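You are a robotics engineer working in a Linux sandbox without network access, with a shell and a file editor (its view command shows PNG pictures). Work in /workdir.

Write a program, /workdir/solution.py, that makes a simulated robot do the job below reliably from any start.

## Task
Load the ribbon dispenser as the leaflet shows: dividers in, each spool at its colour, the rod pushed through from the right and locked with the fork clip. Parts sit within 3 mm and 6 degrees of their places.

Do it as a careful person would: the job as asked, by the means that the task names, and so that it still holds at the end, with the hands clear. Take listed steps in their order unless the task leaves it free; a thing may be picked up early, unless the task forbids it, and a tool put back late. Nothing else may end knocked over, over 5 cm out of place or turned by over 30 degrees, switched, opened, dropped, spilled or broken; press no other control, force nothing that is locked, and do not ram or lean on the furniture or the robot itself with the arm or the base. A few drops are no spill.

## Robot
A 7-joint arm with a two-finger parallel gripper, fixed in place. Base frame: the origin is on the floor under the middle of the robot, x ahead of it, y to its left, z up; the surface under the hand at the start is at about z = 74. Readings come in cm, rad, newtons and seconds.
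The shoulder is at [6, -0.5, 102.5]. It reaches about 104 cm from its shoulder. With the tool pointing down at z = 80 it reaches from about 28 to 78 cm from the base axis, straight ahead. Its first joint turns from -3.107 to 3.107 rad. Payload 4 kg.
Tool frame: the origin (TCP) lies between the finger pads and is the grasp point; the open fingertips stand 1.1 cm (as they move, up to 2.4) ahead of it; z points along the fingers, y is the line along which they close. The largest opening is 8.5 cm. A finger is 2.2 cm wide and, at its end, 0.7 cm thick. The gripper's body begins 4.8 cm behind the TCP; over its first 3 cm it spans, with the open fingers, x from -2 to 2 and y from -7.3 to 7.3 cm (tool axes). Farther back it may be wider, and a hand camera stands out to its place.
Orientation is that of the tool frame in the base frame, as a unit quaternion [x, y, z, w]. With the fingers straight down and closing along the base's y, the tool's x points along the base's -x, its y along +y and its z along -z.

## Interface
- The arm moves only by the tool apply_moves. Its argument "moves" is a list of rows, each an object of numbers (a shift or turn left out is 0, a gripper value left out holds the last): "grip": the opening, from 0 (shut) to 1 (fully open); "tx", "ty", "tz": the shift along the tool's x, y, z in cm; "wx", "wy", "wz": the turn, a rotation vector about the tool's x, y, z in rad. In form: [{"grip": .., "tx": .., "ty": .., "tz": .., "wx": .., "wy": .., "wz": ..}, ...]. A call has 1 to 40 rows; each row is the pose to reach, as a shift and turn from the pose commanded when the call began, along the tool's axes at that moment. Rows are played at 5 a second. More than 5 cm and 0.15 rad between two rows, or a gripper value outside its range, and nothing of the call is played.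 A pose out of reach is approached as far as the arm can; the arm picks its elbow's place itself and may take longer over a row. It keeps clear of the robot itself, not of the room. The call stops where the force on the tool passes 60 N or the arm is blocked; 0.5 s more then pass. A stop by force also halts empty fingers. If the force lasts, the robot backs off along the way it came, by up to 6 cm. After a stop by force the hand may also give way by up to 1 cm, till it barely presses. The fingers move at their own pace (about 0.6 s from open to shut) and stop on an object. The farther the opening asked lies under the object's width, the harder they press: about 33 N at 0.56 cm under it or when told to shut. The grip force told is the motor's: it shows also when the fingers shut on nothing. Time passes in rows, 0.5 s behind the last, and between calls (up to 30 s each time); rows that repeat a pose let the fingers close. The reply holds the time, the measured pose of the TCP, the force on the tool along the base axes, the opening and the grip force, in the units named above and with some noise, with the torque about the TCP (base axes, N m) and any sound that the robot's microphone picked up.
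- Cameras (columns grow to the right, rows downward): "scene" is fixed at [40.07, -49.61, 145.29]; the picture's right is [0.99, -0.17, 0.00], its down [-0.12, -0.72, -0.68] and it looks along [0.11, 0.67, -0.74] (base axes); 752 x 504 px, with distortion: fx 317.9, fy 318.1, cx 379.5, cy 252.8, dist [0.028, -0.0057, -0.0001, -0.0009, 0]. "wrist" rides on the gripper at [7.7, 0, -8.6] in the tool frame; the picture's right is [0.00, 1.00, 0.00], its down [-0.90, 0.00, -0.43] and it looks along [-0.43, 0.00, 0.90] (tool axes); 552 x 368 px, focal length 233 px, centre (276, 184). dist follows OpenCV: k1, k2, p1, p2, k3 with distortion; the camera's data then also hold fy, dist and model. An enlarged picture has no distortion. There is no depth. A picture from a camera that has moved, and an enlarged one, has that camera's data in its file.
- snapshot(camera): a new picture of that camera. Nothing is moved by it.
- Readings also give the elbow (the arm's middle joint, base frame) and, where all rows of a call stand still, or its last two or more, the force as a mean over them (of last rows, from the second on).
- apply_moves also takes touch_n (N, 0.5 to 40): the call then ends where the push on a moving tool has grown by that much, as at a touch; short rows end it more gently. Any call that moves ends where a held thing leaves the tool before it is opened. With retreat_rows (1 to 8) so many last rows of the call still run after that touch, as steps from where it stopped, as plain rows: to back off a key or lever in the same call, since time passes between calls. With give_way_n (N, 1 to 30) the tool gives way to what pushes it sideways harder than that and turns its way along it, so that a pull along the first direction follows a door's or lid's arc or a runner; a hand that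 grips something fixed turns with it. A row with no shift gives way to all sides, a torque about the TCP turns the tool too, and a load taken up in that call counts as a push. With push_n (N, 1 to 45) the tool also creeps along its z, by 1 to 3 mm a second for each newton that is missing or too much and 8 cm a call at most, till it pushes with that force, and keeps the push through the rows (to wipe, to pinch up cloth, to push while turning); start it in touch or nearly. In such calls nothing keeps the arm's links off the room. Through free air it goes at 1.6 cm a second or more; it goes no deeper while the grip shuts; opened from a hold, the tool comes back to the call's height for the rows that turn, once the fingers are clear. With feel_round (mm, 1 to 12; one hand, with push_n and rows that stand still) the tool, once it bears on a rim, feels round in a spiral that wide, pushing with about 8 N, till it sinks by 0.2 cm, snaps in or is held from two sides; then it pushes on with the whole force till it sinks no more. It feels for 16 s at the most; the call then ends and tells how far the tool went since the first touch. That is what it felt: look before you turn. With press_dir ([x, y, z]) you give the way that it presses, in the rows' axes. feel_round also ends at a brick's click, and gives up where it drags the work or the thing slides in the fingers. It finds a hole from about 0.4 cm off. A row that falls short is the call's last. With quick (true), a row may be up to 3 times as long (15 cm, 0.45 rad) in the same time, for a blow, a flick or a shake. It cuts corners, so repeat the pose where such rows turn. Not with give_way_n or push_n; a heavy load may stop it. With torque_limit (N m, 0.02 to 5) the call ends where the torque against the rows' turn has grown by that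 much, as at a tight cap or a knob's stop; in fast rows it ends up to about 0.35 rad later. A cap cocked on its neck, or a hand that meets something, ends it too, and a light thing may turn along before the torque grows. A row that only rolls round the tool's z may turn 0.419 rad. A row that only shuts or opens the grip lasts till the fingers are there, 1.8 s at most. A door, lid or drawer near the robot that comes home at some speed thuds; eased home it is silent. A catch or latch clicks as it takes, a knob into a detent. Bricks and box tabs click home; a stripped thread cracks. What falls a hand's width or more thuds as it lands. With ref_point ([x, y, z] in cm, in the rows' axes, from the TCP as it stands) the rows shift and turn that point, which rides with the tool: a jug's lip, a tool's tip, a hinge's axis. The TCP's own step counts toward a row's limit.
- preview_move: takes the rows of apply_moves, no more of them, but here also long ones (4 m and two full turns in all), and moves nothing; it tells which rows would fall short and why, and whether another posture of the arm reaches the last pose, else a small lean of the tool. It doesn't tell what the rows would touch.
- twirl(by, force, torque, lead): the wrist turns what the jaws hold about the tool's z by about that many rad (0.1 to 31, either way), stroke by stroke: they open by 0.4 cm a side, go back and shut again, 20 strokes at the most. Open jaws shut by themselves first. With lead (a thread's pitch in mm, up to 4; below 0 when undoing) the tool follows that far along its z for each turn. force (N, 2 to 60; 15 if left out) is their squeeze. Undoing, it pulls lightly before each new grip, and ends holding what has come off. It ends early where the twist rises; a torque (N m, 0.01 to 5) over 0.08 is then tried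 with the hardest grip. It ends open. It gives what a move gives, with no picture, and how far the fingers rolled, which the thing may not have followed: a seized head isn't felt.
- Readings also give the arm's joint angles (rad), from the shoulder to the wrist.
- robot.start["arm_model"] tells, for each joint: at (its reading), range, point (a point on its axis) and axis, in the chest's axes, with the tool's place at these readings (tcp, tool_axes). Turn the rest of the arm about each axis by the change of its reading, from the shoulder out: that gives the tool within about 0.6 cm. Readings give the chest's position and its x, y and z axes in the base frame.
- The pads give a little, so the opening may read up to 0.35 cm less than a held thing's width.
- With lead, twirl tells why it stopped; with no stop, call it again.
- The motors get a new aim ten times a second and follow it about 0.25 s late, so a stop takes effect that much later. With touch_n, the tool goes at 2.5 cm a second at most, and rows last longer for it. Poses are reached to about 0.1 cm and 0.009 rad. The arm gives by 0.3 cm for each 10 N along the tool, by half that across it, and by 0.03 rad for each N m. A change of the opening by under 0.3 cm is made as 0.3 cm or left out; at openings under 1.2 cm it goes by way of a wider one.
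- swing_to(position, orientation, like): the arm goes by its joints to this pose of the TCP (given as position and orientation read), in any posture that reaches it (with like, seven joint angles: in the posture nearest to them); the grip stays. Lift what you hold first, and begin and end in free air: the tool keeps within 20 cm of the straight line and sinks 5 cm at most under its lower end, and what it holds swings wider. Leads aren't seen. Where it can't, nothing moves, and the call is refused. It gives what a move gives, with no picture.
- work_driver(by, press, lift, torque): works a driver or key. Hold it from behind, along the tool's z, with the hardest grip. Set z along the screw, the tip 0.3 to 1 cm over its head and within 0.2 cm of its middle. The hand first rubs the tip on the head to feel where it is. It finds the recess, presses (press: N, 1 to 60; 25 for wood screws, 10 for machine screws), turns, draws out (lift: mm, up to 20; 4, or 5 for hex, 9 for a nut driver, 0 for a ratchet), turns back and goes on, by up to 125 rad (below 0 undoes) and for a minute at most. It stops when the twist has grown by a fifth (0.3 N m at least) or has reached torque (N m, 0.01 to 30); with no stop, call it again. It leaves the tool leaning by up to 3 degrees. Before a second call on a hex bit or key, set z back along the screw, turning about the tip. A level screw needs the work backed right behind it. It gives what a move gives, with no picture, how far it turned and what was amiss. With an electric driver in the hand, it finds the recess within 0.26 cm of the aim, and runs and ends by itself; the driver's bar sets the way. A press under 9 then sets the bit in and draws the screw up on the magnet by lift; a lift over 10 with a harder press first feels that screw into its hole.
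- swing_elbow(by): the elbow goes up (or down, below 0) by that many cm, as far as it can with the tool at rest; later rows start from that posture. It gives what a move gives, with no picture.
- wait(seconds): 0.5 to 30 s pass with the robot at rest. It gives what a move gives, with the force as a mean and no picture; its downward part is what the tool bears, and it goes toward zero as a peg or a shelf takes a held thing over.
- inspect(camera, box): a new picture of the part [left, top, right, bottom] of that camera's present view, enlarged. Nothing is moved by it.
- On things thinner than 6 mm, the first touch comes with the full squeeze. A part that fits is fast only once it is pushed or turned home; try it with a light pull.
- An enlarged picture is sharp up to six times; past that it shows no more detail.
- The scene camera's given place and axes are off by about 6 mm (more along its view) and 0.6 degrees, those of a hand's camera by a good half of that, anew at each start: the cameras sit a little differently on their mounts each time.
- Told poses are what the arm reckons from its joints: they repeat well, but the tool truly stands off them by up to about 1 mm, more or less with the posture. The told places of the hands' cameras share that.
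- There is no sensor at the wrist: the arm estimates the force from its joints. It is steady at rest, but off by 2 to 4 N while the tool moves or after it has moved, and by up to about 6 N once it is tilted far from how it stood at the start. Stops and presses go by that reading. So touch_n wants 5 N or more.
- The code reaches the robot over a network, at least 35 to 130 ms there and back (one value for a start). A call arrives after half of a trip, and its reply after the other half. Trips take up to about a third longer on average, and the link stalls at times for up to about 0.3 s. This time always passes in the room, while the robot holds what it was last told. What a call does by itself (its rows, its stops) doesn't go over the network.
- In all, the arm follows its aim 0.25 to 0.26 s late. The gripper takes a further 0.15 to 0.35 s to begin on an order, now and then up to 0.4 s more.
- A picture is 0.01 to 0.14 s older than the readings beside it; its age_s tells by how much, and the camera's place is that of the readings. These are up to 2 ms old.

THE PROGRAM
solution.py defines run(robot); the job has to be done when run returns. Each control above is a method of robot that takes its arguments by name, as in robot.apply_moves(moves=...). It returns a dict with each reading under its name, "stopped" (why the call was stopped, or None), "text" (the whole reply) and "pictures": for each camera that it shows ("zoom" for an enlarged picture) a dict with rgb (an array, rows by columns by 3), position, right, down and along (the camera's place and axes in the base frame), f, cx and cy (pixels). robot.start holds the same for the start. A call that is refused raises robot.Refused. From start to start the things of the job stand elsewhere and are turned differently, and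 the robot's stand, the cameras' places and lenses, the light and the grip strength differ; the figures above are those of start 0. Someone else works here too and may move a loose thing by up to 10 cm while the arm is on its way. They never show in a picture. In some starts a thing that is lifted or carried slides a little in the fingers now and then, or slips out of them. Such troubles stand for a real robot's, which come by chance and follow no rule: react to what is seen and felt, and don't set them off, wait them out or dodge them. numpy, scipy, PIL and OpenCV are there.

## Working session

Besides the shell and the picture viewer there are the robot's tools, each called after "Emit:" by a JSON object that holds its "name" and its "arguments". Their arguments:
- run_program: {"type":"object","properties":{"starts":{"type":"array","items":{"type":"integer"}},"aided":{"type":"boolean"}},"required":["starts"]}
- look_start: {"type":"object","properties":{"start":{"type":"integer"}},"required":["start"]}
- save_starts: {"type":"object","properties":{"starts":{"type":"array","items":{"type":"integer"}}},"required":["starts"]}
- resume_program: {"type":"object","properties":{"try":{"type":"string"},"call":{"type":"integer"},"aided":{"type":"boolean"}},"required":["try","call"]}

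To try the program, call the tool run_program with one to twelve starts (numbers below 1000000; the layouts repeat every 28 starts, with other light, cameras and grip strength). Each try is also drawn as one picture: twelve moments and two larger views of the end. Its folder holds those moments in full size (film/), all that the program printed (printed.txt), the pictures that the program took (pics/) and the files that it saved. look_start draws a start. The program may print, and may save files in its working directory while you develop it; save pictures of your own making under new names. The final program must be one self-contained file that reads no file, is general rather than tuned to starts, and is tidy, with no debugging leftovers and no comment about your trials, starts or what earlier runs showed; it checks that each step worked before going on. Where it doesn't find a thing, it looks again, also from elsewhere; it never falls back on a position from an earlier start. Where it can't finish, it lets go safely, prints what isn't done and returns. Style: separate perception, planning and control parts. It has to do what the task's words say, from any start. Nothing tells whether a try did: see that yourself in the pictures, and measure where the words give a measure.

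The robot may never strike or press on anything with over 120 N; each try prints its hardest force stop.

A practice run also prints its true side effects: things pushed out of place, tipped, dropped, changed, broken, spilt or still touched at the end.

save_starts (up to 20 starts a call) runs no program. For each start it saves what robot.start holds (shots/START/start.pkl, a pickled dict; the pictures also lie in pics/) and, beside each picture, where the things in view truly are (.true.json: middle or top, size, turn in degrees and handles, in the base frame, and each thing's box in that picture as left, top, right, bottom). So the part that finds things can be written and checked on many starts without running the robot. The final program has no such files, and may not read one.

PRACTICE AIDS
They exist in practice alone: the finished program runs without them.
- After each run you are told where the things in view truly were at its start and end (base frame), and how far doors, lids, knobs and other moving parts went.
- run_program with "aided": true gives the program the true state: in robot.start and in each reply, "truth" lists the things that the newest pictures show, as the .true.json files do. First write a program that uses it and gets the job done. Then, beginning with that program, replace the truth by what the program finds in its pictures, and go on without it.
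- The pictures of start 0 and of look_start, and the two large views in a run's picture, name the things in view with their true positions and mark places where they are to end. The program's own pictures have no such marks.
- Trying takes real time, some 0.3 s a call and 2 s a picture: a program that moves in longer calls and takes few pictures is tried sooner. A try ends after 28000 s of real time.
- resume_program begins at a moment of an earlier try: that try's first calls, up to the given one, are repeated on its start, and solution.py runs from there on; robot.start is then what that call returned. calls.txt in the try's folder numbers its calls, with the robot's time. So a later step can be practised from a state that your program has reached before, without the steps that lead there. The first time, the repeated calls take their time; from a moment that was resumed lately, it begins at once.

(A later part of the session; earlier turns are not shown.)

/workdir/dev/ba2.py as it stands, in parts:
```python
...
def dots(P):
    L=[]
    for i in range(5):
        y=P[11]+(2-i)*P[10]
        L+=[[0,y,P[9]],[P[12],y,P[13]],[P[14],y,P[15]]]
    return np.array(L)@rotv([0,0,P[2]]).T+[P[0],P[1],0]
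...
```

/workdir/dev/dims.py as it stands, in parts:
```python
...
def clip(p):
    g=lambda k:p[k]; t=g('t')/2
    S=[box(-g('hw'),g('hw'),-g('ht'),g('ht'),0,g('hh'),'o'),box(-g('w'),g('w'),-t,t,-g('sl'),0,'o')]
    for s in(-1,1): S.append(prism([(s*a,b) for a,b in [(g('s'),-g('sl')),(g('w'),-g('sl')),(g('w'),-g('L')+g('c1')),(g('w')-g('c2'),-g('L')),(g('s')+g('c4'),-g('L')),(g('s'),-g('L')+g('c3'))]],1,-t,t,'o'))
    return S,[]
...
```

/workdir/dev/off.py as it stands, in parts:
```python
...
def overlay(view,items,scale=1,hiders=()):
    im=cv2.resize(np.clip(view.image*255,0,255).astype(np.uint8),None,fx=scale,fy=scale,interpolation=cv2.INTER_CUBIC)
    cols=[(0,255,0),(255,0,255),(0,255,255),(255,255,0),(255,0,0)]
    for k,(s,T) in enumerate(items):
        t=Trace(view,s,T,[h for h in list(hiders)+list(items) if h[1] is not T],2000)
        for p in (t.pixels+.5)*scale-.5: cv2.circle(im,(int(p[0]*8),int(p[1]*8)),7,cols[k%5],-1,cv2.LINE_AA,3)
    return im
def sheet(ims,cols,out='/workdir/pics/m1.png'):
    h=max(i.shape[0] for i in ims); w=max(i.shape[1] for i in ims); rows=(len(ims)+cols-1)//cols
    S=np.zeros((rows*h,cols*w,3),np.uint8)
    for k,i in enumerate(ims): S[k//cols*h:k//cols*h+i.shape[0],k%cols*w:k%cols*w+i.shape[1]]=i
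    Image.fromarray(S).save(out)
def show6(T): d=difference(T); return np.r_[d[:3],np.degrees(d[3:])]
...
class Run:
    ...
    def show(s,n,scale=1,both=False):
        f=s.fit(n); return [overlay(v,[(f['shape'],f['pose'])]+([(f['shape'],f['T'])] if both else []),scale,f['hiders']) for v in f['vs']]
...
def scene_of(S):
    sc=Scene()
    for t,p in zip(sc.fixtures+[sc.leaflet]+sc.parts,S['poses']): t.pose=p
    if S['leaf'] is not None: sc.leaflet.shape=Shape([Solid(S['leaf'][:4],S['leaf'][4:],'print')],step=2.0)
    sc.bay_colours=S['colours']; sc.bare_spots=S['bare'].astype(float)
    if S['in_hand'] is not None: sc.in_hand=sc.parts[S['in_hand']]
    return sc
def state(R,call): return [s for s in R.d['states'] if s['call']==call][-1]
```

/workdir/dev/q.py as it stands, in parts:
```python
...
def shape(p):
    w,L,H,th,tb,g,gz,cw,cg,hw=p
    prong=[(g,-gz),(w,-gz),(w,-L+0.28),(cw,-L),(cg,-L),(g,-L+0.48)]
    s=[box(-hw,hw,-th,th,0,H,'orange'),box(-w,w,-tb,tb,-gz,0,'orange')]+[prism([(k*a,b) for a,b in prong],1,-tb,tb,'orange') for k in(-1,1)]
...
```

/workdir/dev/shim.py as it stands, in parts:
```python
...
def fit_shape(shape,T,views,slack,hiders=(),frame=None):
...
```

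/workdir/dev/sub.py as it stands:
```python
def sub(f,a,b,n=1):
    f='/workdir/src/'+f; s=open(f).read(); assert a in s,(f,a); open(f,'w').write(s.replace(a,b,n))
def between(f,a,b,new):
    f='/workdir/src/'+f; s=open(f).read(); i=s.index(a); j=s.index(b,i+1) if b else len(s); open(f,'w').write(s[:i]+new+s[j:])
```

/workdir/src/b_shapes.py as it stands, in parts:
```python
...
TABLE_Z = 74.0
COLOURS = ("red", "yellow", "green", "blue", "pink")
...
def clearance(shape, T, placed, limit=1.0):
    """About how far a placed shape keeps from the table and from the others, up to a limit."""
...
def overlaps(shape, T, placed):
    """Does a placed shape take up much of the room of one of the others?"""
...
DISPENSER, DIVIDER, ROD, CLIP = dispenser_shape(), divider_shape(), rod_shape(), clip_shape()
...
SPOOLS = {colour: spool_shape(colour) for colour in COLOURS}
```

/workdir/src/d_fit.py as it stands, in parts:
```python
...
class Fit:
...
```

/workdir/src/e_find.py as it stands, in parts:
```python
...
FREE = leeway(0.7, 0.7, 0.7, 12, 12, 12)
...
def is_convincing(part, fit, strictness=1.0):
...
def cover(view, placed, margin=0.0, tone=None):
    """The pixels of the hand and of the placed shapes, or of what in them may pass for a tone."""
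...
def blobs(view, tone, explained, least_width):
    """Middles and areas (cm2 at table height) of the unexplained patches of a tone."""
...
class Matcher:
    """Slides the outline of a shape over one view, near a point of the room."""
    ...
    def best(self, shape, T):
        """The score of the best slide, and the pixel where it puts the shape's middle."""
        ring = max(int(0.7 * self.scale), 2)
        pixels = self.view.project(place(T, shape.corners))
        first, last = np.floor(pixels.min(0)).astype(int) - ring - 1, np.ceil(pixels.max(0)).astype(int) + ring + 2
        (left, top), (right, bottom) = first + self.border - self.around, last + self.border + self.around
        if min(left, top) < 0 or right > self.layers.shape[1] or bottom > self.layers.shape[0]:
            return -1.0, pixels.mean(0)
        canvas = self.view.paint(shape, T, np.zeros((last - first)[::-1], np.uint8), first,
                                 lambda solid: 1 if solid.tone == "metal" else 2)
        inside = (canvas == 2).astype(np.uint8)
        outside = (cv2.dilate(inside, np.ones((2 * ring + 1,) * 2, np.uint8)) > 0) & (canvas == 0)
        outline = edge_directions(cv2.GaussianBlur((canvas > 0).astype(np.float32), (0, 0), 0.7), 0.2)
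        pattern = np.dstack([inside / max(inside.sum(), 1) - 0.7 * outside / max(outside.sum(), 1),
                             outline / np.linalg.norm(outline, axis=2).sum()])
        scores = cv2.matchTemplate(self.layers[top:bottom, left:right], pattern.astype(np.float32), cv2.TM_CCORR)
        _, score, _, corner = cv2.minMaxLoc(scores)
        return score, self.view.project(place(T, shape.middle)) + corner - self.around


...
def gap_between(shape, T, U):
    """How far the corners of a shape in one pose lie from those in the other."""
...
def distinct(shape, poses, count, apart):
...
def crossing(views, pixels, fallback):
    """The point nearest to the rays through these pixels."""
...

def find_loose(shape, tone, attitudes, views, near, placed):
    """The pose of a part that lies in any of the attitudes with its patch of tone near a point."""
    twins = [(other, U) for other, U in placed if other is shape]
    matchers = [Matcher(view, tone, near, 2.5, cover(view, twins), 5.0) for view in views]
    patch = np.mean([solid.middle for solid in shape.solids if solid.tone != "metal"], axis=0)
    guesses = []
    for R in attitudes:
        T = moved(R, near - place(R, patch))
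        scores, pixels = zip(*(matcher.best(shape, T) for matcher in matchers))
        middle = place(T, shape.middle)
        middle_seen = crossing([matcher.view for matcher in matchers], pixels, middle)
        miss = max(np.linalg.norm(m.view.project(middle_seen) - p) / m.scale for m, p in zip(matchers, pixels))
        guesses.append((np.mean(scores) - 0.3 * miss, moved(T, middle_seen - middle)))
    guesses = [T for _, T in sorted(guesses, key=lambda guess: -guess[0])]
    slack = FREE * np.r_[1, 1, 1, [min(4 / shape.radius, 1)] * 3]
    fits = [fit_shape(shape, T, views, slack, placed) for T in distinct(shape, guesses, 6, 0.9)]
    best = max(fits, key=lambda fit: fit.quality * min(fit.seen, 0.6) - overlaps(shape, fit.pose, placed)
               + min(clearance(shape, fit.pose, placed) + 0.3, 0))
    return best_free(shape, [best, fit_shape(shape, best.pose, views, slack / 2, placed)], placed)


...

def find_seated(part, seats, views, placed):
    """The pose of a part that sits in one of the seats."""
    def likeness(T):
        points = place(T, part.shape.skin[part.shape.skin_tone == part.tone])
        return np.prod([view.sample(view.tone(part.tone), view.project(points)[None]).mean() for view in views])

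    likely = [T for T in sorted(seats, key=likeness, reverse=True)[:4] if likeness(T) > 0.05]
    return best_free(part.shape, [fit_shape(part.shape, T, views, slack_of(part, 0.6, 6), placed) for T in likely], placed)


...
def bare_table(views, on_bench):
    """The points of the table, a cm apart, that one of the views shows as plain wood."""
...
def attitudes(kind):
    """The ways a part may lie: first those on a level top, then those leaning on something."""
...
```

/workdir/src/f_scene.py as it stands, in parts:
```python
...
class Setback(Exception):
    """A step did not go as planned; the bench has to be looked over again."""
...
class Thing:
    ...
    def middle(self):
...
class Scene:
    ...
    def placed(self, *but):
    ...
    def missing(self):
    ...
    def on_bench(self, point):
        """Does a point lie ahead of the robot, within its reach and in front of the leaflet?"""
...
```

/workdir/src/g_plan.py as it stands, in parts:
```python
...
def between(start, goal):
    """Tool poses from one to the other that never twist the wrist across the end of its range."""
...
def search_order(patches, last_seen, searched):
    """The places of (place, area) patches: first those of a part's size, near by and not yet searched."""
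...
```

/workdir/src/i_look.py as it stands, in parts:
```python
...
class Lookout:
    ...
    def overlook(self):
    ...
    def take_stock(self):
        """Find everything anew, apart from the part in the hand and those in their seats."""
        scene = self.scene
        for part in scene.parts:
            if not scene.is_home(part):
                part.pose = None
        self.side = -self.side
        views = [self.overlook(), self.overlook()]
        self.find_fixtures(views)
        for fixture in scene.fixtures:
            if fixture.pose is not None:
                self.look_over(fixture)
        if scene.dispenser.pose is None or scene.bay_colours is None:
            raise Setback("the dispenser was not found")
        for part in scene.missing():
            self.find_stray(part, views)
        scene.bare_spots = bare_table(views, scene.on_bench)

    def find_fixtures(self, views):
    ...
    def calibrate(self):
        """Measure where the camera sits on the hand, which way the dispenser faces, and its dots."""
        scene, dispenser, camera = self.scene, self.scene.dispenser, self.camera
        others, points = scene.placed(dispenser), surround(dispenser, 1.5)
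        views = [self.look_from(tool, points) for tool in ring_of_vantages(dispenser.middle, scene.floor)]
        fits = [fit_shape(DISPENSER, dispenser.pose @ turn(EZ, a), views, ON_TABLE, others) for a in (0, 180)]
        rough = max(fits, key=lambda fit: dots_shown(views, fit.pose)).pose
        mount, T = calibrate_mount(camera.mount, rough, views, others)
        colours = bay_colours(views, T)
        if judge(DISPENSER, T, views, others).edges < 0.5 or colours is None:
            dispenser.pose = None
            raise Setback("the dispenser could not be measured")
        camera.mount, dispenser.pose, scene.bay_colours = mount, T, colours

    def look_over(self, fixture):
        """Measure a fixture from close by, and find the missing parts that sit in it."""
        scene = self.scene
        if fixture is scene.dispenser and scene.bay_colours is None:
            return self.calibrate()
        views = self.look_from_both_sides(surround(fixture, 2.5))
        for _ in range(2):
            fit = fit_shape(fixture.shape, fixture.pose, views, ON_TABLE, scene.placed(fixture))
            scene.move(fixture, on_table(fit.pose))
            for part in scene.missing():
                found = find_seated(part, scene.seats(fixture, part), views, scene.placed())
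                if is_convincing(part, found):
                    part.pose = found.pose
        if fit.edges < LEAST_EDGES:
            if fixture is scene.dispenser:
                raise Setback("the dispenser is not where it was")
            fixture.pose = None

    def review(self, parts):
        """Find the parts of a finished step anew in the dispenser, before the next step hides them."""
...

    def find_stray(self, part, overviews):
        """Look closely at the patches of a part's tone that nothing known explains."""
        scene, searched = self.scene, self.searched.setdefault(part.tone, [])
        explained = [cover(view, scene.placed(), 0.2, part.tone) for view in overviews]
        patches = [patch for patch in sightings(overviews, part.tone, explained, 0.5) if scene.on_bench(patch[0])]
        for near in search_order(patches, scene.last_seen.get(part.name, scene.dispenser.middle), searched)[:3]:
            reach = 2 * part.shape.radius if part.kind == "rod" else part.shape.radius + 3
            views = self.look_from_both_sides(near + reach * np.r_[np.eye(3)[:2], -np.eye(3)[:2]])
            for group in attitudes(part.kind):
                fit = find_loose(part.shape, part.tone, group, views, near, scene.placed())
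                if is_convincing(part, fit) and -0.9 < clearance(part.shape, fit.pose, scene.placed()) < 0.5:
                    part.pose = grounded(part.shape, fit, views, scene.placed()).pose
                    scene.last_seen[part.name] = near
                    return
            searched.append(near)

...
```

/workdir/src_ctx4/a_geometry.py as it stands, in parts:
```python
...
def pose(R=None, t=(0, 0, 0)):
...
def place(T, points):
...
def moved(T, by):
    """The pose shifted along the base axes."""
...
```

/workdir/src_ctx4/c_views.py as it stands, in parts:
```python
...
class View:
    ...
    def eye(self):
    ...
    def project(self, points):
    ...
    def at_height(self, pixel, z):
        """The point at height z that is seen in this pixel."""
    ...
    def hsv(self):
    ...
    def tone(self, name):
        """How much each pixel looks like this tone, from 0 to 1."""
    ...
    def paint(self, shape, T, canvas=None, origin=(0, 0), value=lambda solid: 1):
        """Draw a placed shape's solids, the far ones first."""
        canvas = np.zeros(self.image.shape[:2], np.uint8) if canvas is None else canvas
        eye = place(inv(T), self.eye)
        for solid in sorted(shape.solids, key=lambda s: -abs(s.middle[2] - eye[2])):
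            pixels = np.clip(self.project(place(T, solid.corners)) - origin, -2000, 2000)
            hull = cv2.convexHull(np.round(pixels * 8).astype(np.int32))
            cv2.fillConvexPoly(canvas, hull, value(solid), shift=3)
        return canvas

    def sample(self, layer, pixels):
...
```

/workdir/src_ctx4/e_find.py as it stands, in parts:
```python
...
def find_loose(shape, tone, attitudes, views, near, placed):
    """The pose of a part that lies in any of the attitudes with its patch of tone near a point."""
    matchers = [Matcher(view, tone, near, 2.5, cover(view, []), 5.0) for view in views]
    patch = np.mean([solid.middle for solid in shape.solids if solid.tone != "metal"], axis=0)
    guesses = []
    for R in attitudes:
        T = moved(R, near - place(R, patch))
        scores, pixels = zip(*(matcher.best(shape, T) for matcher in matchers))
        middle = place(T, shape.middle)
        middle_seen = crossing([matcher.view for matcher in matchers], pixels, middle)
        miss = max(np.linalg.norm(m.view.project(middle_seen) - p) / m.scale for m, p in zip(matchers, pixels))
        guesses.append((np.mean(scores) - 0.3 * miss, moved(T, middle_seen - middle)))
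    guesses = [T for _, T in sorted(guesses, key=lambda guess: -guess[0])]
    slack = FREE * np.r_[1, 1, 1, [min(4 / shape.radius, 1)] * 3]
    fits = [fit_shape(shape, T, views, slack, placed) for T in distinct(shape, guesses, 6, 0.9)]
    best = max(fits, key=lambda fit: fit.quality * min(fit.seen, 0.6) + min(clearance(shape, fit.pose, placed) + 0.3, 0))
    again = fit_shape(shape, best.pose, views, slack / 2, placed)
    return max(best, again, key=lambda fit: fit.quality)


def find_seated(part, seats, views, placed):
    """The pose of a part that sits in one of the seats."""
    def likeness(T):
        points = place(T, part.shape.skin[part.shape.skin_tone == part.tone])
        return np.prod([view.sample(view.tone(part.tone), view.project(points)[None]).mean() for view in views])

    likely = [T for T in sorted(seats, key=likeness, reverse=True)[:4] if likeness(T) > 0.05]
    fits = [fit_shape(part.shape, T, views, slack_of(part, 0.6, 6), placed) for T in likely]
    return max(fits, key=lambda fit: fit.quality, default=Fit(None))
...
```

```bash
cd /workdir && python3 - <<'E'
exec(open('dev/sub.py').read())
between('e_find.py','def sightings(','class Matcher:','''def explained(view, placed, tone):
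    """The pixels in which a tone is no news: on things that have it, or where a grey thing is merely dim."""
    known = cover(view, placed, 0.2, tone)
    return known | (cover(view, placed, 0.2) & (view.hsv[2] > 0.24)) if tone == "black" else known


def sightings(views, tone, placed):
    """Points in the room, with areas, where the views show patches of a tone that nothing placed explains."""
    found, known = [], [explained(view, placed, tone) for view in views]
    layers = [cv2.blur(view.tone(tone) * ~hidden, (5, 5)) for view, hidden in zip(views, known)]
    for view, hidden in zip(views, known):
        for pixel, area in blobs(view, tone, hidden, 0.5):
            points = np.array([view.at_height(pixel, TABLE_Z + h) for h in np.arange(0.3, 9, 0.3)])
            votes = 0.3 * np.exp(-(points[:, 2] - TABLE_Z) / 4)
            for other, layer in zip(views, layers):
                if other is not view:
                    votes += other.sample(layer, other.project(points)[None])[0]
            found.append((np.average(points, axis=0, weights=np.maximum(votes - 0.8 * votes.max(), 0)), area))
    return found


''')
between('g_plan.py','def search_order(','@dataclass(eq=False)\nclass Grasp','''def likeliest(patches, last_seen, searched):
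    """Where to look among (place, area) patches: at one of a part's size, near by and not yet searched."""
    def doubt(patch):
        near, area = patch
        return (abs(np.log(area / 8)) + np.linalg.norm((near - last_seen)[:2]) / 10
                + 1.5 * sum(np.linalg.norm((near - spot)[:2]) < 2.5 for spot in searched))

    return min(patches, key=doubt)[0]


''')
E
grep -n "take_stock\|look_over\|find_loose divider\|find_seated divider\|SETBACK\|^pick" runs/022_start45/log.txt | sed -n 8,36p | cut -c1-120;  grep -n "take_stock\|look_over\|find_loose\|SETBACK\|^pick" runs/022_start31/log.txt | sed -n 4,30p | cut -c1-120
```

```text
15:   fit#36 look_over spool_rest [7, 8] d [-0.07 0.30 -0.00 | 0.0 0.0 -0.3] e0.43 t0.46 s1.00
21:   fit#57 look_over spool_rest [7, 8] d [-0.00 -0.02 -0.01 | 0.0 0.0 0.0] e0.52 t0.95 s0.35
22:   fit#58 look_over rod_rest [9, 10] d [-0.24 0.27 -0.11 | 0.0 0.0 -0.2] e0.57 t0.86 s1.00
24:   fit#62 look_over rod_rest [9, 10] d [-0.00 0.00 -0.11 | 0.0 0.0 0.0] e0.61 t0.98 s0.70
26:pick @27 t53 divider
41:pick @47 t79 divider
47:SETBACK @57 the part slipped out of the fingers
48:take_stock @58 t93 
53:   fit#101 look_over dispenser [25, 26] d [0.09 -0.04 -0.02 | 0.0 0.0 0.2] e0.80 t0.81 s0.92
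54:   fit#102 look_over dispenser [25, 26] d [0.00 0.00 -0.02 | 0.0 0.0 0.0] e0.80 t0.81 s0.92
55:   fit#103 look_over rack [27, 28] d [0.13 0.01 -0.07 | 0.0 0.0 0.1] e0.62 t0.93 s1.00
56:   find_seated divider #107 [72.33 11.53 74.51 | 0.2 0.2 -3.6] e0.73 t0.97 s0.86
57:   find_seated divider #111 [71.81 2.47 74.42 | -0.2 0.3 -4.2] e0.69 t0.97 s0.83
58:   find_seated divider #115 [72.77 16.02 74.54 | 0.3 0.2 -3.9] e0.69 t0.97 s0.89
59:   fit#116 look_over rack [27, 28] d [0.00 0.00 -0.07 | 0.0 0.0 0.0] e0.66 t0.98 s0.85
60:   fit#117 look_over spool_rest [29, 30] d [0.13 -0.07 -0.01 | 0.0 0.0 0.0] e0.44 t0.46 s1.00
66:   fit#138 look_over spool_rest [29, 30] d [-0.00 -0.00 -0.01 | 0.0 0.0 0.0] e0.54 t0.94 s0.35
67:   fit#139 look_over rod_rest [31, 32] d [0.07 -0.02 -0.05 | 0.0 0.0 0.1] e0.54 t0.87 s1.00
69:   fit#143 look_over rod_rest [31, 32] d [0.00 0.00 -0.04 | 0.0 0.0 0.0] e0.57 t0.99 s0.70
71:pick @82 t130 divider
86:pick @103 t155 divider
101:pick @124 t179 divider
116:pick @145 t204 red spool
131:pick @166 t234 yellow spool
146:pick @187 t264 green spool
161:pick @208 t295 blue spool
176:pick @229 t325 pink spool
191:pick @250 t354 rod
209:pick @275 t401 clip
15:   fit#36 look_over rod_rest [7, 8] d [0.35 -0.41 -0.02 | 0.0 0.0 0.1] e0.39 t0.77 s1.00
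17:   fit#40 look_over rod_rest [7, 8] d [-0.01 -0.09 -0.01 | 0.0 0.0 -0.1] e0.40 t0.92 s0.66
18:   find_loose red #47 [42.37 -3.74 76.54 | 16.1 4.6 -23.9] e0.31 t0.73 s1.00
19:   find_loose red #54 [59.27 0.13 79.59 | 38.8 -86.7 -110.4] e0.26 t0.00 s0.92
20:   find_loose red #61 [57.39 0.82 79.14 | -1.3 -1.6 -14.3] e0.18 t0.02 s0.98
21:   find_loose yellow #68 [48.33 10.53 77.18 | 0.6 3.3 -22.3] e0.69 t0.86 s1.00
22:   find_loose yellow #75 [58.04 -3.55 76.02 | -5.1 2.6 -86.3] e0.18 t0.01 s1.00
23:   find_loose yellow #82 [57.61 -1.84 76.82 | 23.9 27.2 126.2] e0.15 t0.18 s0.97
24:   find_loose green #89 [59.67 -5.18 81.52 | 18.9 36.5 119.3] e0.17 t0.10 s1.00
25:   find_loose green #96 [40.27 -8.66 76.49 | 16.8 0.9 -22.5] e0.33 t0.75 s1.00
26:   find_loose green #103 [58.04 -4.33 78.02 | 9.7 9.3 107.8] e0.16 t0.12 s0.98
27:   find_loose blue #110 [46.26 5.58 77.20 | 0.4 1.6 -22.6] e0.68 t0.85 s1.00
28:   find_loose blue #117 [60.82 -6.76 74.48 | 63.1 -29.5 -38.2] e0.10 t0.15 s0.47
29:   find_loose blue #124 [58.37 -8.33 78.07 | 5.4 15.3 103.8] e0.17 t0.06 s0.98
30:   find_loose pink #131 [44.20 1.09 76.49 | 11.3 5.7 -22.4] e0.33 t0.75 s1.00
31:   find_loose pink #138 [60.43 -9.60 77.79 | 5.5 26.2 164.8] e0.15 t0.05 s0.97
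32:   find_loose pink #145 [58.92 -9.62 75.81 | 16.3 -20.7 -88.4] e0.17 t0.02 s0.88
33:   find_loose clip #152 [65.88 18.12 74.69 | 58.5 -73.5 -82.6] e0.51 t0.99 s1.00
34:pick @83 t114 divider
49:pick @103 t140 divider
64:pick @124 t166 divider
70:SETBACK @134 the part slipped out of the fingers
71:take_stock @135 t180 
76:   fit#194 look_over dispenser [60, 61] d [-0.01 -0.06 -0.01 | 0.0 0.0 -0.2] e0.80 t0.76 s0.86
77:   fit#195 look_over dispenser [60, 61] d [0.00 -0.00 0.02 | 0.0 0.0 -0.0] e0.80 t0.76 s0.86
78:   fit#196 look_over rack [62, 63] d [-0.08 -0.05 -0.01 | 0.0 0.0 0.0] e0.55 t0.94 s1.00
81:   fit#205 look_over rack [62, 63] d [0.00 0.00 -0.00 | 0.0 0.0 -0.0] e0.57 t0.97 s0.89
```

```bash
cd /workdir && cat > /tmp/a.py <<'E'
exec(open('/workdir/dev/off.py').read())
R=Run('022_start31')
for n in list(range(41,48))+list(range(90,97)):
    f=R.d['fits'][n]; print(n,f['shape'],f['views'],show6(f['T']),'->',show6(f['pose']),np.round(f['q'],2))
sheet(R.show(47,1)+R.show(96,1),2)
E
python3 /tmp/a.py; sed -n 3,8p runs/022_start31/log.txt
```

```text
41 red [9, 10] [ 42.4   -3.49  75.98  24.89  -2.8  -12.65] -> [ 42.3   -3.68  76.51  16.59   4.95 -20.39] [0.3  0.71 1.  ]
42 red [9, 10] [41.85 -4.34 73.47 22.3  14.02 63.22] -> [42.34 -5.34 73.33 20.68 12.97 54.31] [0.18 0.43 1.  ]
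43 red [9, 10] [ 41.72  -5.19  75.66   4.08  36.23 163.43] -> [ 41.78  -5.39  75.83  -1.05  26.89 157.2 ] [0.25 0.63 1.  ]
44 red [9, 10] [  42.11   -4.37   73.43   15.82  -25.18 -113.58] -> [  41.35   -4.59   74.02   18.56  -24.46 -112.92] [0.15 0.46 1.  ]
45 red [9, 10] [ 41.51  -4.92  75.69  10.75  30.73 138.61] -> [ 41.54  -5.03  76.41   7.74  21.92 150.16] [0.21 0.65 1.  ]
46 red [9, 10] [41.73 -4.46 73.95 19.61 19.61 88.44] -> [41.43 -5.26 74.19 23.59 22.57 87.09] [0.16 0.39 1.  ]
47 red [9, 10] [ 42.3   -3.68  76.51  16.59   4.95 -20.39] -> [ 42.37  -3.74  76.54  16.11   4.58 -23.95] [0.31 0.73 1.  ]
90 green [23, 24] [  40.23   -9.27   73.43   15.82  -25.18 -113.58] -> [  40.28   -8.63   73.51    9.87  -31.82 -117.9 ] [0.18 0.42 1.  ]
91 green [23, 24] [39.74 -9.14 73.49 22.3  14.02 63.22] -> [39.72 -9.65 74.12 20.49 13.38 57.07] [0.17 0.43 1.  ]
92 green [23, 24] [ 39.97  -9.47  75.21   0.     0.   -30.  ] -> [ 39.93  -9.65  75.98   1.43   0.23 -22.77] [0.32 0.78 1.  ]
93 green [23, 24] [ 39.94  -9.32  72.99  33.16  80.06 114.33] -> [ 39.88 -10.27  73.17  37.43  79.74 115.45] [0.19 0.29 1.  ]
94 green [23, 24] [ 39.49  -9.96  75.66  10.75  30.73 138.61] -> [ 39.14 -10.16  75.95   7.65  26.41 150.35] [0.23 0.64 1.  ]
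95 green [23, 24] [ 40.26  -8.44  75.61  24.89  -2.8  -12.65] -> [ 40.25  -8.63  76.42  16.77   2.05 -20.14] [0.3  0.75 1.  ]
96 green [23, 24] [ 40.25  -8.63  76.42  16.77   2.05 -20.14] -> [ 40.27  -8.66  76.49  16.79   0.92 -22.5 ] [0.33 0.75 1.  ]
   find_fixture dispenser #3 [60.23 -4.93 74.10 | 0.0 0.0 3.8] e0.61 t0.84 s1.00
   find_fixture rack #7 [73.94 -3.52 74.08 | 0.0 0.0 0.4] e0.55 t0.96 s0.73
   find_fixture spool_rest #11 [43.62 -1.32 74.00 | 0.0 0.0 157.4] e0.30 t0.48 s0.91
   find_fixture rod_rest #15 [61.63 -31.31 74.02 | 0.0 0.0 164.6] e0.49 t0.88 s0.89
   fit#16 calibrate dispenser [2, 3, 4] d [-0.19 0.11 0.03 | 0.0 0.0 -0.2] e0.36 t0.76 s1.00
   fit#17 calibrate dispenser [2, 3, 4] d [0.20 0.30 0.00 | 0.0 0.0 -0.1] e0.33 t0.75 s1.00
```

View /workdir/pics/m1.png

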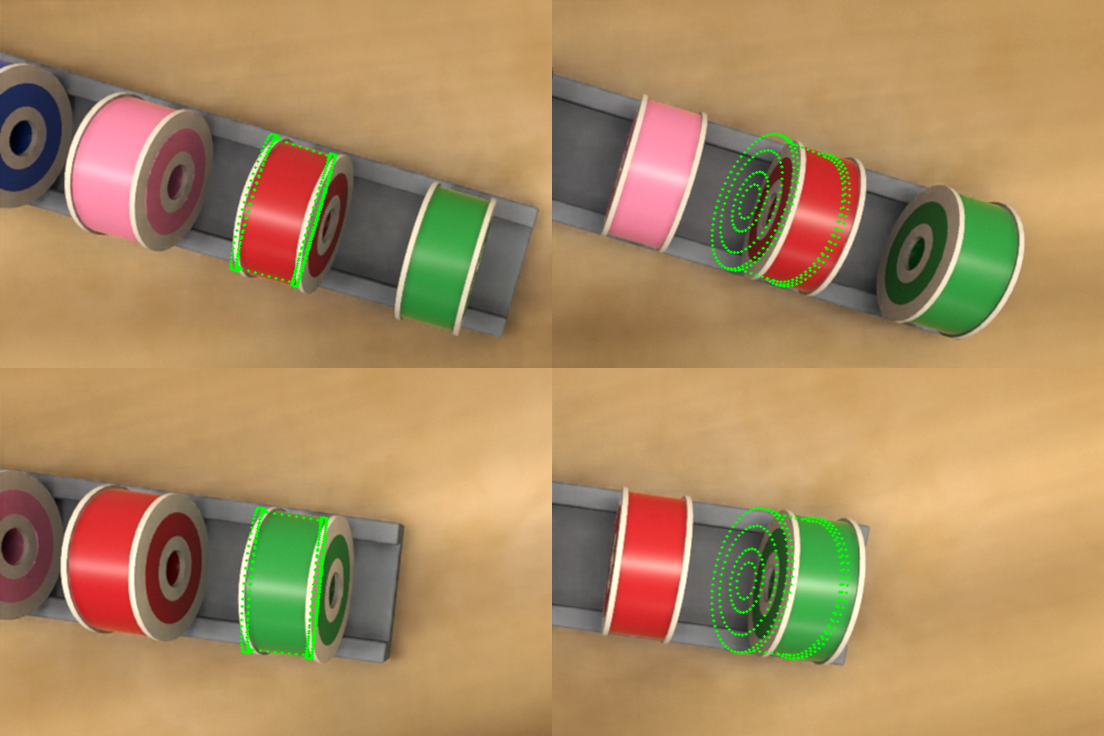

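```bash
cd /workdir && cat > dev/tloose.py <<'E'
"""tloose.py kind [n]: find_loose on size_up views, against the measured pose"""
exec(open('/workdir/dev/off.py').read())
kind=sys.argv[1]; N=int(sys.argv[2]); rng=np.random.default_rng(1); cases=[]
for d in sorted(glob.glob('runs/02[12]_*')+glob.glob('runs/018_*')):
    R=Run(os.path.basename(d))
    for n,f in enumerate(R.d['fits']):
        k='spool' if f['shape'] in COLOURS else f['shape']
        if f['who']=='measure' and len(f['views'])==2 and k==kind and f['q'][0]>0.45: cases.append((R,n))
ok=0; t=time.time(); pick=rng.permutation(len(cases))[:N]
for i in pick:
    R,n=cases[i]; f=R.fit(n); tone={'divider':'black','rod':'black','clip':'orange'}.get(kind) or [c for c in COLOURS if SPOOLS[c] is f['shape']][0]
    part=Thing('p',kind,f['shape'],tone); shape=part.shape
    patch=np.mean([s.middle for s in shape.solids if s.tone!='metal'],axis=0)
    near=place(f['pose'],patch)+rng.normal(size=3)*0.6
    for g in attitudes(kind):
        fit=find_loose(shape,tone,g,f['vs'],near,f['hiders'])
        if is_convincing(part,fit): break
    gap=9 if fit.pose is None else gap_between(shape,fit.pose,f['pose'])
    good=is_convincing(part,fit) and gap<0.7; ok+=good
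    if not good: print(os.path.basename(R.dir),n,'gap %.1f e%.2f t%.2f'%(gap,fit.edges,fit.tones),'true e%.2f'%f['q'][0],'CONVINCED' if is_convincing(part,fit) else '')
print(kind,ok,'of',len(pick),'%.1fs each'%((time.time()-t)/len(pick)))
E
(python3 dev/tloose.py spool 20 > /tmp/o1 2>&1 &  python3 dev/tloose.py divider 16 > /tmp/o2 2>&1; wait); cat /tmp/o1 /tmp/o2
```

```text
spool 20 of 20 2.1s each
divider 16 of 16 5.4s each
```

```bash
cd /workdir && python3 - <<'E'
exec(open('dev/sub.py').read())
sub('c_views.py','''        for solid in sorted(shape.solids, key=lambda s: -abs(s.middle[2] - eye[2])):''','''        for solid in sorted(shape.solids, key=lambda s: -np.abs(s.middle - eye) @ (0.001, 0.001, 1)):''')
sub('e_find.py','''        canvas = self.view.paint(shape, T, np.zeros((last - first)[::-1], np.uint8), first,
                                 lambda solid: 1 if solid.tone == "metal" else 2)
        inside = (canvas == 2).astype(np.uint8)
        outside = (cv2.dilate(inside, np.ones((2 * ring + 1,) * 2, np.uint8)) > 0) & (canvas == 0)
''','''        canvas = self.view.paint(shape, T, np.zeros((last - first)[::-1], np.uint8), first,
                                 lambda solid: {"metal": 1, "mixed": 2}.get(solid.tone, 4))
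        inside = np.maximum(canvas, 1) - 1
        outside = (cv2.dilate(inside, np.ones((2 * ring + 1,) * 2, np.uint8)) > 0) & (canvas == 0)
''')
sub('e_find.py','''        guesses.append((np.mean(scores) - 0.3 * miss, moved(T, middle_seen - middle)))
''','''        T = moved(T, middle_seen - middle)
        sunk = max(TABLE_Z - 0.5 - place(T, shape.corners)[:, 2].min(), 0)
        guesses.append((np.mean(scores) - 0.3 * miss - 0.1 * sunk, T))
''')
E
cat > /tmp/a.py <<'E'
exec(open('/workdir/dev/off.py').read())
R=Run('022_start31')
for n,c,near in ((47,'red',(42.2,-4.0,77.5)),(96,'green',(40.1,-8.8,77.5)),(131,'pink',(44.2,0.8,77.5)),(68,'yellow',(48.3,10.5,77.5)),(110,'blue',(46.2,5.6,77.5))):
    f=R.fit(n)
    for dz in (-2,0,1.5):
        fit=find_loose(f['shape'],c,attitudes('spool')[0],f['vs'],np.array(near)+(0,0,dz),f['hiders']); print(c,show6(fit.pose),'e%.2f t%.2f'%(fit.edges,fit.tones))
E
python3 /tmp/a.py
```

```text
red [ 42.1   -4.37  77.21   0.21   0.81 -22.3 ] e0.63 t0.89
red [ 42.1   -4.37  77.21   0.97   4.59 -22.26] e0.64 t0.90
red [ 42.05  -4.44  76.94   2.7   11.55 -22.45] e0.66 t0.87
green [ 40.03  -9.36  77.13  -1.69  -9.21 -22.33] e0.69 t0.94
green [ 40.03  -9.36  77.13  -0.6   -3.68 -22.35] e0.69 t0.95
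green [ 40.07  -9.23  76.64  -2.36  -6.7  -22.72] e0.44 t0.87
pink [ 44.18   0.61  77.15   0.27   1.06 -22.55] e0.71 t0.95
pink [ 44.19   0.61  77.15  -0.15  -1.04 -22.55] e0.71 t0.94
pink [ 44.18   0.61  77.15   0.46   1.92 -22.55] e0.71 t0.94
yellow [ 48.36  10.52  77.19  -0.99  -4.7  -22.5 ] e0.68 t0.85
yellow [ 48.33  10.53  77.17  -0.51  -2.27 -22.31] e0.69 t0.86
yellow [ 48.36  10.6   76.9   -0.33   0.59 -22.93] e0.66 t0.86
blue [ 46.26   5.58  77.2   -1.5   -7.76 -22.5 ] e0.67 t0.82
blue [ 46.26   5.58  77.2   -0.34  -1.92 -22.55] e0.67 t0.83
blue [ 46.2    5.54  76.92  -1.08  -7.05 -22.86] e0.69 t0.78
```

```bash
cd /workdir && python3 - <<'E'
exec(open('dev/sub.py').read())
sub('i_look.py','''        views = [self.overlook(), self.overlook()]
        self.find_fixtures(views)
        for fixture in scene.fixtures:
            if fixture.pose is not None:
                self.look_over(fixture)
        if scene.dispenser.pose is None or scene.bay_colours is None:
            raise Setback("the dispenser was not found")
        for part in scene.missing():
            self.find_stray(part, views)
        scene.bare_spots = bare_table(views, scene.on_bench)
''','''        overviews = [self.overlook(), self.overlook()]
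        self.find_fixtures(overviews)
        close_views = [self.look_over(fixture) for fixture in scene.fixtures if fixture.pose is not None]
        for part in scene.missing():
            self.find_stray(part, [overviews, *close_views])
        scene.bare_spots = bare_table(overviews, scene.on_bench)
''')
sub('i_look.py','''        camera.mount, dispenser.pose, scene.bay_colours = mount, T, colours
''','''        camera.mount, dispenser.pose, scene.bay_colours = mount, T, colours
        return views
''')
sub('i_look.py','''"""Measure where the camera sits on the hand, which way the dispenser faces, and its dots."""''','''"""Measure where the camera sits on the hand, which way the dispenser faces, and its dots. Returns the views."""''')
sub('i_look.py','''"""Measure a fixture from close by, and find the missing parts that sit in it."""''','''"""Measure a fixture from close by, and find the missing parts that sit in it. Returns the views."""''')
sub('i_look.py','''                raise Setback("the dispenser is not where it was")
            fixture.pose = None
''','''                raise Setback("the dispenser is not where it was")
            fixture.pose = None
        return views
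''')
between('i_look.py','    def find_stray(','            reach = 2 *','''    def find_stray(self, part, view_sets):
        """Look closely at the patches of a part's tone that nothing known explains."""
        scene, searched = self.scene, self.searched.setdefault(part.tone, [])
        patches = [patch for views in view_sets for patch in sightings(views, part.tone, scene.placed())
                   if scene.on_bench(patch[0])]
        for _ in patches[:3]:
            near = likeliest(patches, scene.last_seen.get(part.name, scene.dispenser.middle), searched)
''')
E
sed -n '/def find_stray/,/def measure(/p' src/i_look.py
cat > /tmp/a.py <<'E'
exec(open('/workdir/dev/off.py').read())
def test(name,call,sets,lose,tone,last,truth,fix=None):
    R=Run(name); sc=scene_of(state(R,call))
    for k in lose: sc.parts[k].pose=None
    t=time.process_time()
    patches=[p for s in sets for p in sightings([R.view(k) for k in s],tone,sc.placed()) if sc.on_bench(p[0])]
    searched=[]
    print(name,call,len(patches),'patches cpu %.1f'%(time.process_time()-t))
    for _ in range(4):
        n=likeliest(patches,np.array(last,float),searched); searched.append(n); print('   ',n,'area %.1f'%[a for p,a in patches if p is n][0],'off %.1f'%np.linalg.norm((n-truth)[:2]))
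    return R,sc
R,sc=test('022_start51',67,[(17,18),(19,20),(21,22),(23,24),(25,26)],[3],'black',(71,18,85),np.array((69.9,20.3,77.0)))
for g in attitudes('divider'):
    fit=find_loose(DIVIDER,'black',g,[R.view(21),R.view(22)],np.array((69.9,20.3,76.5)),sc.placed()); print(None if fit.pose is None else show6(fit.pose),fit.edges,fit.tones,None if fit.pose is None else clearance(DIVIDER,fit.pose,sc.placed()))
sheet([overlay(R.view(k),[(DIVIDER,fit.pose)],1,sc.placed()) for k in (21,22)],2)
for name in ('022_start37','022_start45','022_start53','021_start55'):
    R=Run(name); S=R.d['states'][0]; sc=scene_of(S)
    test(name,S['call'],[(0,1),(2,3,4),(5,6),(7,8),(9,10)],[10],'orange',sc.dispenser.middle,sc.clip.middle)
    test(name,S['call'],[(0,1),(2,3,4),(5,6),(7,8),(9,10)],[0],'black',sc.dispenser.middle,sc.parts[0].middle)
E
python3 /tmp/a.py
```

```text
    def find_stray(self, part, view_sets):
        """Look closely at the patches of a part's tone that nothing known explains."""
        scene, searched = self.scene, self.searched.setdefault(part.tone, [])
        patches = [patch for views in view_sets for patch in sightings(views, part.tone, scene.placed())
                   if scene.on_bench(patch[0])]
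        for _ in patches[:3]:
            near = likeliest(patches, scene.last_seen.get(part.name, scene.dispenser.middle), searched)
            reach = 2 * part.shape.radius if part.kind == "rod" else part.shape.radius + 3
            views = self.look_from_both_sides(near + reach * np.r_[np.eye(3)[:2], -np.eye(3)[:2]])
            for group in attitudes(part.kind):
                fit = find_loose(part.shape, part.tone, group, views, near, scene.placed())
                if is_convincing(part, fit) and -0.9 < clearance(part.shape, fit.pose, scene.placed()) < 0.5:
                    part.pose = grounded(part.shape, fit, views, scene.placed()).pose
                    scene.last_seen[part.name] = near
                    return
            searched.append(near)

    def measure(self, part, views, slack, frame=None):
022_start51 67 66 patches cpu 0.3
    [69.45 19.83 74.93] area 9.3 off 0.6
    [70.69 17.42 74.93] area 11.7 off 3.0
    [73.46 17.94 75.64] area 3.4 off 4.3
    [69.45 19.83 74.93] area 9.3 off 0.6
[ 68.05  17.96  76.24  54.51 104.15 108.36] 0.19018943607715197 0.6299786397756901 -0.22384882053632738
[  66.76   18.99   77.98 -104.19  -77.16  -46.26] 0.3477321105581986 0.9106963023628145 -0.28979902450097655
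022_start37 27 6 patches cpu 0.2
    [67.38 15.59 74.49] area 9.6 off 1.9
    [45.65 -0.89 78.04] area 0.8 off 28.4
    [67.38 15.59 74.49] area 9.6 off 1.9
    [45.65 -0.89 78.04] area 0.8 off 28.4
022_start37 27 70 patches cpu 0.3
    [ 73.22 -11.12  77.15] area 7.9 off 0.2
    [ 56.2  -24.41  75.  ] area 7.5 off 21.7
    [71.22 -5.28 74.72] area 2.1 off 6.3
    [49.32 -2.7  78.4 ] area 2.6 off 25.5
022_start45 27 13 patches cpu 0.2
    [62.14 31.76 76.23] area 7.6 off 2.8
    [62.14 31.76 76.23] area 7.6 off 2.8
    [50.06 21.08 77.69] area 0.3 off 18.4
    [45.32 19.78 76.9 ] area 0.4 off 22.8
022_start45 27 53 patches cpu 0.3
    [72.34  6.94 76.32] area 7.6 off 0.2
    [48.52 18.35 80.6 ] area 5.0 off 26.2
    [46.39 23.47 74.49] area 6.0 off 30.6
    [46.77 -0.2  74.81] area 7.1 off 26.4
022_start53 27 8 patches cpu 0.2
    [68.34 33.87 75.9 ] area 25.1 off 2.2
    [63.99  7.38 74.55] area 0.3 off 29.1
    [40.58 16.88 74.49] area 0.5 off 34.3
    [68.34 33.87 75.9 ] area 25.1 off 2.2
022_start53 27 61 patches cpu 0.3
    [70.96  9.88 76.  ] area 8.0 off 0.1
    [42.47 13.67 74.49] area 8.9 off 28.9
    [44.49 19.75 74.49] area 6.4 off 28.4
    [63.67 13.47 79.7 ] area 1.1 off 8.2
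021_start55 27 10 patches cpu 0.2
    [72.51 14.16 75.81] area 11.1 off 1.5
    [72.51 14.16 75.81] area 11.1 off 1.5
    [72.51 14.16 75.81] area 11.1 off 1.5
    [53.32  9.62 76.7 ] area 0.2 off 20.2
021_start55 27 66 patches cpu 0.3
    [76.92 -4.2  74.64] area 5.1 off 0.6
    [49.34 10.85 78.5 ] area 5.8 off 32.0
    [52.73  3.48 74.65] area 3.7 off 26.0
    [76.01 13.24 74.49] area 3.6 off 17.6
```

View /workdir/pics/m1.png

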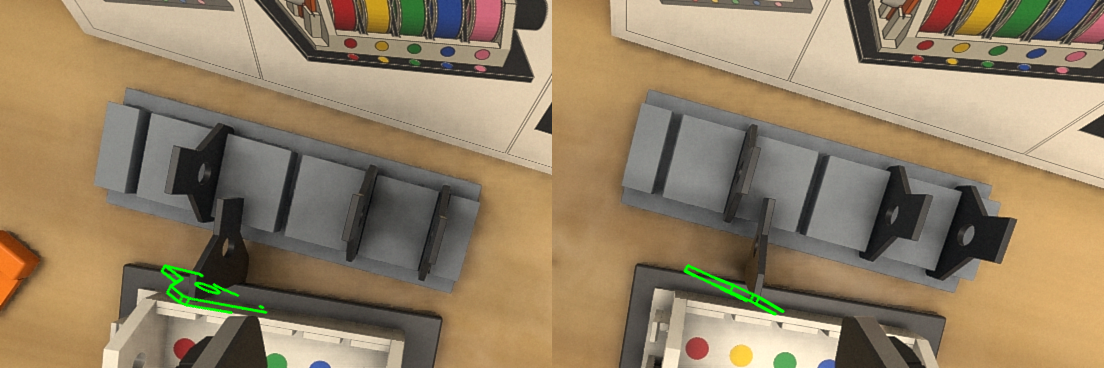

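```bash
cd /workdir && cat > /tmp/a.py <<'E'
exec(open('/workdir/dev/off.py').read())
R=Run('022_start51'); sc=scene_of(state(R,67)); sc.parts[3].pose=None
placed=sc.placed(); shape=DIVIDER; tone='black'
def guesses_of(views,near,mode):
    twins=[(o,U) for o,U in placed if o is shape]
    ms=[]
    for v in views:
        m=Matcher(v,tone,near,2.5,explained(v,placed,tone) if mode=='all' else cover(v,twins),5.0)
        if mode=='tone':
            k=cv2.resize(explained(v,placed,tone).astype(np.uint8),tuple(m.view.size),interpolation=cv2.INTER_NEAREST)>0
            L=m.layers[m.border:-m.border,m.border:-m.border,0]; L[k]=np.minimum(L[k],0)
        ms.append(m)
    patch=np.mean([s.middle for s in shape.solids],axis=0); G=[]
    for Rr in attitudes('divider')[1]:
        T=moved(Rr,near-place(Rr,patch)); scores,pixels=zip(*(m.best(shape,T) for m in ms)); middle=place(T,shape.middle)
        ms_=crossing([m.view for m in ms],pixels,middle); miss=max(np.linalg.norm(m.view.project(ms_)-p)/m.scale for m,p in zip(ms,pixels))
        T=moved(T,ms_-middle); sunk=max(TABLE_Z-0.5-place(T,shape.corners)[:,2].min(),0)
        G.append((np.mean(scores)-0.3*miss-0.1*sunk,T))
    G.sort(key=lambda g:-g[0]); return G
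for ks in ((21,22),(19,20)):
  views=[R.view(k) for k in ks]
  for mode in ('old','all','tone'):
    G=guesses_of(views,np.array((69.45,19.83,74.93)),mode); sc_={id(T):s for s,T in G}
    print(ks,mode)
    for T in distinct(shape,[T for _,T in G],6,0.9):
        f=fit_shape(shape,T,views,FREE,placed); print('   %.2f'%sc_[id(T)],place(f.pose,shape.middle),'n',f.pose[:3,1],'e%.2f t%.2f s%.2f cl %.2f'%(f.edges,f.tones,f.seen,clearance(shape,f.pose,placed)))
E
python3 /tmp/a.py
```

```text
(21, 22) old
   0.82 [66.93 21.52 75.93] n [1.   0.05 0.02] e0.33 t0.90 s1.00 cl -0.80
   0.82 [66.19 20.84 74.94] n [ 0.99  0.13 -0.09] e0.51 t0.92 s0.81 cl -1.97
   0.81 [66.53 21.42 75.39] n [ 1.   -0.02 -0.01] e0.33 t0.92 s0.75 cl -0.84
   0.79 [66.46 21.22 74.89] n [ 0.99 -0.13 -0.08] e0.39 t0.88 s0.61 cl -1.68
   0.79 [66.13 21.39 74.53] n [ 0.99  0.09 -0.05] e0.57 t0.92 s0.78 cl -2.21
   0.75 [67.17 20.93 77.11] n [ 0.93 -0.05  0.36] e0.21 t0.78 s0.98 cl -0.49
(21, 22) all
   0.34 [70.03 20.42 76.98] n [-0.08  1.   -0.06] e0.56 t0.90 s1.00 cl 0.01
   0.33 [68.98 20.28 76.31] n [-0.05  1.   -0.06] e0.38 t0.90 s0.99 cl -0.60
   0.33 [69.37 20.56 78.38] n [0.33 0.93 0.16] e0.26 t0.73 s1.00 cl 0.07
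   0.32 [68.3  20.64 77.24] n [ 0.06  0.99 -0.12] e0.26 t0.82 s1.00 cl -0.57
   0.32 [68.88 19.83 76.1 ] n [-0.15  0.97 -0.18] e0.38 t0.86 s0.81 cl -0.66
   0.31 [68.63 20.53 76.48] n [-0.23 -0.77  0.59] e0.27 t0.87 s0.93 cl -0.30
(21, 22) tone
   0.63 [70.03 20.42 76.97] n [-0.08  1.   -0.06] e0.56 t0.90 s1.00 cl 0.02
   0.61 [69.29 20.4  77.43] n [-0.04  1.   -0.08] e0.34 t0.87 s1.00 cl -0.28
   0.58 [70.03 20.42 76.98] n [-0.08  1.   -0.06] e0.56 t0.90 s1.00 cl 0.02
   0.56 [69.07 20.29 76.33] n [-0.06  1.   -0.06] e0.35 t0.89 s1.00 cl -0.62
   0.53 [70.03 20.42 76.98] n [-0.08  1.   -0.06] e0.56 t0.90 s1.00 cl 0.02
   0.52 [68.98 20.29 76.32] n [-0.05  1.   -0.06] e0.38 t0.90 s0.99 cl -0.60
(19, 20) old
   0.79 [66.69 19.67 75.94] n [0.97 0.03 0.24] e0.50 t0.92 s0.93 cl -1.80
   0.75 [66.2  19.2  78.58] n [0.96 0.09 0.25] e0.43 t0.57 s1.00 cl 0.21
   0.70 [66.73 19.58 75.8 ] n [0.97 0.05 0.24] e0.56 t0.91 s0.97 cl -1.53
   0.70 [66.11 19.95 78.22] n [0.97 0.08 0.23] e0.45 t0.67 s0.99 cl -0.30
   0.66 [66.4  19.45 77.12] n [0.97 0.08 0.23] e0.45 t0.64 s0.98 cl -0.30
   0.64 [66.55 19.78 76.41] n [0.97 0.06 0.25] e0.50 t0.81 s0.99 cl -0.29
(19, 20) all
   0.50 [70.03 20.41 76.94] n [-0.08  1.   -0.06] e0.68 t0.92 s1.00 cl -0.02
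   0.48 [70.03 20.41 76.93] n [-0.08  1.   -0.06] e0.68 t0.92 s1.00 cl -0.02
   0.46 [69.06 20.36 77.52] n [-0.08  1.   -0.06] e0.39 t0.89 s1.00 cl -0.15
   0.40 [69.77 19.79 78.79] n [-0.13  0.64  0.75] e0.32 t0.58 s1.00 cl 1.00
   0.39 [69.07 20.36 77.52] n [-0.08  1.   -0.06] e0.39 t0.89 s1.00 cl -0.16
   0.38 [69.51 19.01 79.79] n [-0.    0.98 -0.22] e0.23 t0.83 s0.97 cl 0.62
(19, 20) tone
   0.63 [70.03 20.41 76.93] n [-0.08  1.   -0.06] e0.68 t0.92 s1.00 cl -0.02
   0.60 [70.03 20.41 76.94] n [-0.08  1.   -0.06] e0.68 t0.92 s1.00 cl -0.02
   0.58 [69.43 20.38 77.55] n [-0.07  1.   -0.06] e0.33 t0.91 s0.99 cl -0.29
   0.56 [68.71 19.17 80.46] n [-0.    0.98 -0.2 ] e0.26 t0.79 s0.97 cl 1.00
   0.54 [69.48 19.02 79.79] n [-0.    0.98 -0.22] e0.22 t0.83 s0.97 cl 0.65
   0.52 [68.47 19.15 80.56] n [ 0.    0.99 -0.17] e0.31 t0.78 s1.00 cl 0.87
```

```bash
cd /workdir && python3 - <<'E'
exec(open('dev/sub.py').read())
sub('e_find.py','''def find_loose(shape, tone, attitudes, views, near, placed):
    """The pose of a part that lies in any of the attitudes with its patch of tone near a point."""
    twins = [(other, U) for other, U in placed if other is shape]
    matchers = [Matcher(view, tone, near, 2.5, cover(view, twins), 5.0) for view in views]
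''','''def novelty(shape, T, views, tone, known):
    """The share of the tone within a placed shape's outline that nothing known explains."""
    shown = [view.tone(tone) * view.paint(shape, T) for view in views]
    return sum(layer[~hidden].sum() for layer, hidden in zip(shown, known)) / (sum(map(np.sum, shown)) + 1)


def find_loose(shape, tone, attitudes, views, near, placed):
    """The pose of a part that lies in any of the attitudes with its patch of tone near a point."""
    known = [explained(view, placed, tone) & (view.tone(tone) > 0.5) for view in views]
    matchers = [Matcher(view, tone, near, 2.5, hidden, 5.0) for view, hidden in zip(views, known)]
''')
between('e_find.py','''    best = max(fits, key=lambda fit: fit.quality * min(fit.seen, 0.6) - overlaps''','def find_seated(','''    best = max(fits, key=lambda fit: fit.quality * min(fit.seen, 0.6) + min(clearance(shape, fit.pose, placed) + 0.3, 0)
               + min(novelty(shape, fit.pose, views, tone, known) - 0.5, 0))
    best = best_free(shape, [best, fit_shape(shape, best.pose, views, slack / 2, placed)], placed)
    return best if best.edges and novelty(shape, best.pose, views, tone, known) > 0.3 else Fit(None)


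def best_free(shape, fits, placed):
    """The best of the fits that are not a second sight of something known."""
    return max((fit for fit in fits if not overlaps(shape, fit.pose, placed)),
               key=lambda fit: fit.quality, default=Fit(None))


''')
E
cat > /tmp/a.py <<'E'
exec(open('/workdir/dev/off.py').read())
R=Run('022_start51'); sc=scene_of(state(R,67)); sc.parts[3].pose=None
placed=sc.placed()
for ks in ((21,22),(19,20)):
  views=[R.view(k) for k in ks]; known=[explained(v,placed,'black')&(v.tone('black')>0.5) for v in views]
  for near in ((69.45,19.83,74.93),(70.69,17.42,74.93),(66.5,12,75),(73.5,17.9,75.6)):
    for g in attitudes('divider'):
        f=find_loose(DIVIDER,'black',g,views,np.array(near),placed)
        if f.pose is not None: print(ks,near,place(f.pose,DIVIDER.middle),'n',f.pose[:3,1],'e%.2f t%.2f s%.2f cl %.2f nov %.2f'%(f.edges,f.tones,f.seen,clearance(DIVIDER,f.pose,placed),novelty(DIVIDER,f.pose,views,'black',known)))
E
(python3 /tmp/a.py > /tmp/o1 2>&1; python3 dev/tloose.py rod 8 >> /tmp/o1 2>&1 ) & (python3 dev/tloose.py divider 20 > /tmp/o2 2>&1; python3 dev/tloose.py spool 20 >> /tmp/o2 2>&1; python3 dev/tloose.py clip 14 >> /tmp/o2 2>&1); wait; cat /tmp/o1 /tmp/o2
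```

```text
(21, 22) (69.45, 19.83, 74.93) [68.09 20.53 77.4 ] n [ 0.2   0.98 -0.01] e0.23 t0.79 s0.94 cl -0.27 nov 0.40
(21, 22) (73.5, 17.9, 75.6) [70.53 18.4  77.35] n [ 0.2  -0.18  0.96] e0.25 t0.49 s1.00 cl 0.58 nov 0.34
(19, 20) (69.45, 19.83, 74.93) [68.61 19.83 80.12] n [-0.01  0.15  0.99] e0.27 t0.48 s1.00 cl 1.00 nov 0.51
(19, 20) (69.45, 19.83, 74.93) [68.95 20.37 77.48] n [-0.08  1.   -0.06] e0.40 t0.89 s1.00 cl -0.24 nov 0.76
(19, 20) (70.69, 17.42, 74.93) [70.62 18.18 80.4 ] n [-0.01  0.09  1.  ] e0.22 t0.54 s0.98 cl 1.00 nov 0.54
(19, 20) (70.69, 17.42, 74.93) [72.3  18.24 76.68] n [-0.09  0.98 -0.19] e0.35 t0.57 s0.90 cl -0.26 nov 0.60
(19, 20) (73.5, 17.9, 75.6) [69.97 16.78 81.25] n [0.03 0.15 0.99] e0.27 t0.49 s1.00 cl 1.00 nov 0.52
021_start50 280 gap 0.7 e0.60 t0.87 true e0.62 CONVINCED
rod 7 of 8 2.6s each
018_start33 230 gap 9.0 e0.00 t0.00 true e0.64 
022_start32 165 gap 9.0 e0.00 t0.00 true e0.65 
divider 18 of 20 5.6s each
spool 20 of 20 1.2s each
clip 14 of 14 1.2s each
```

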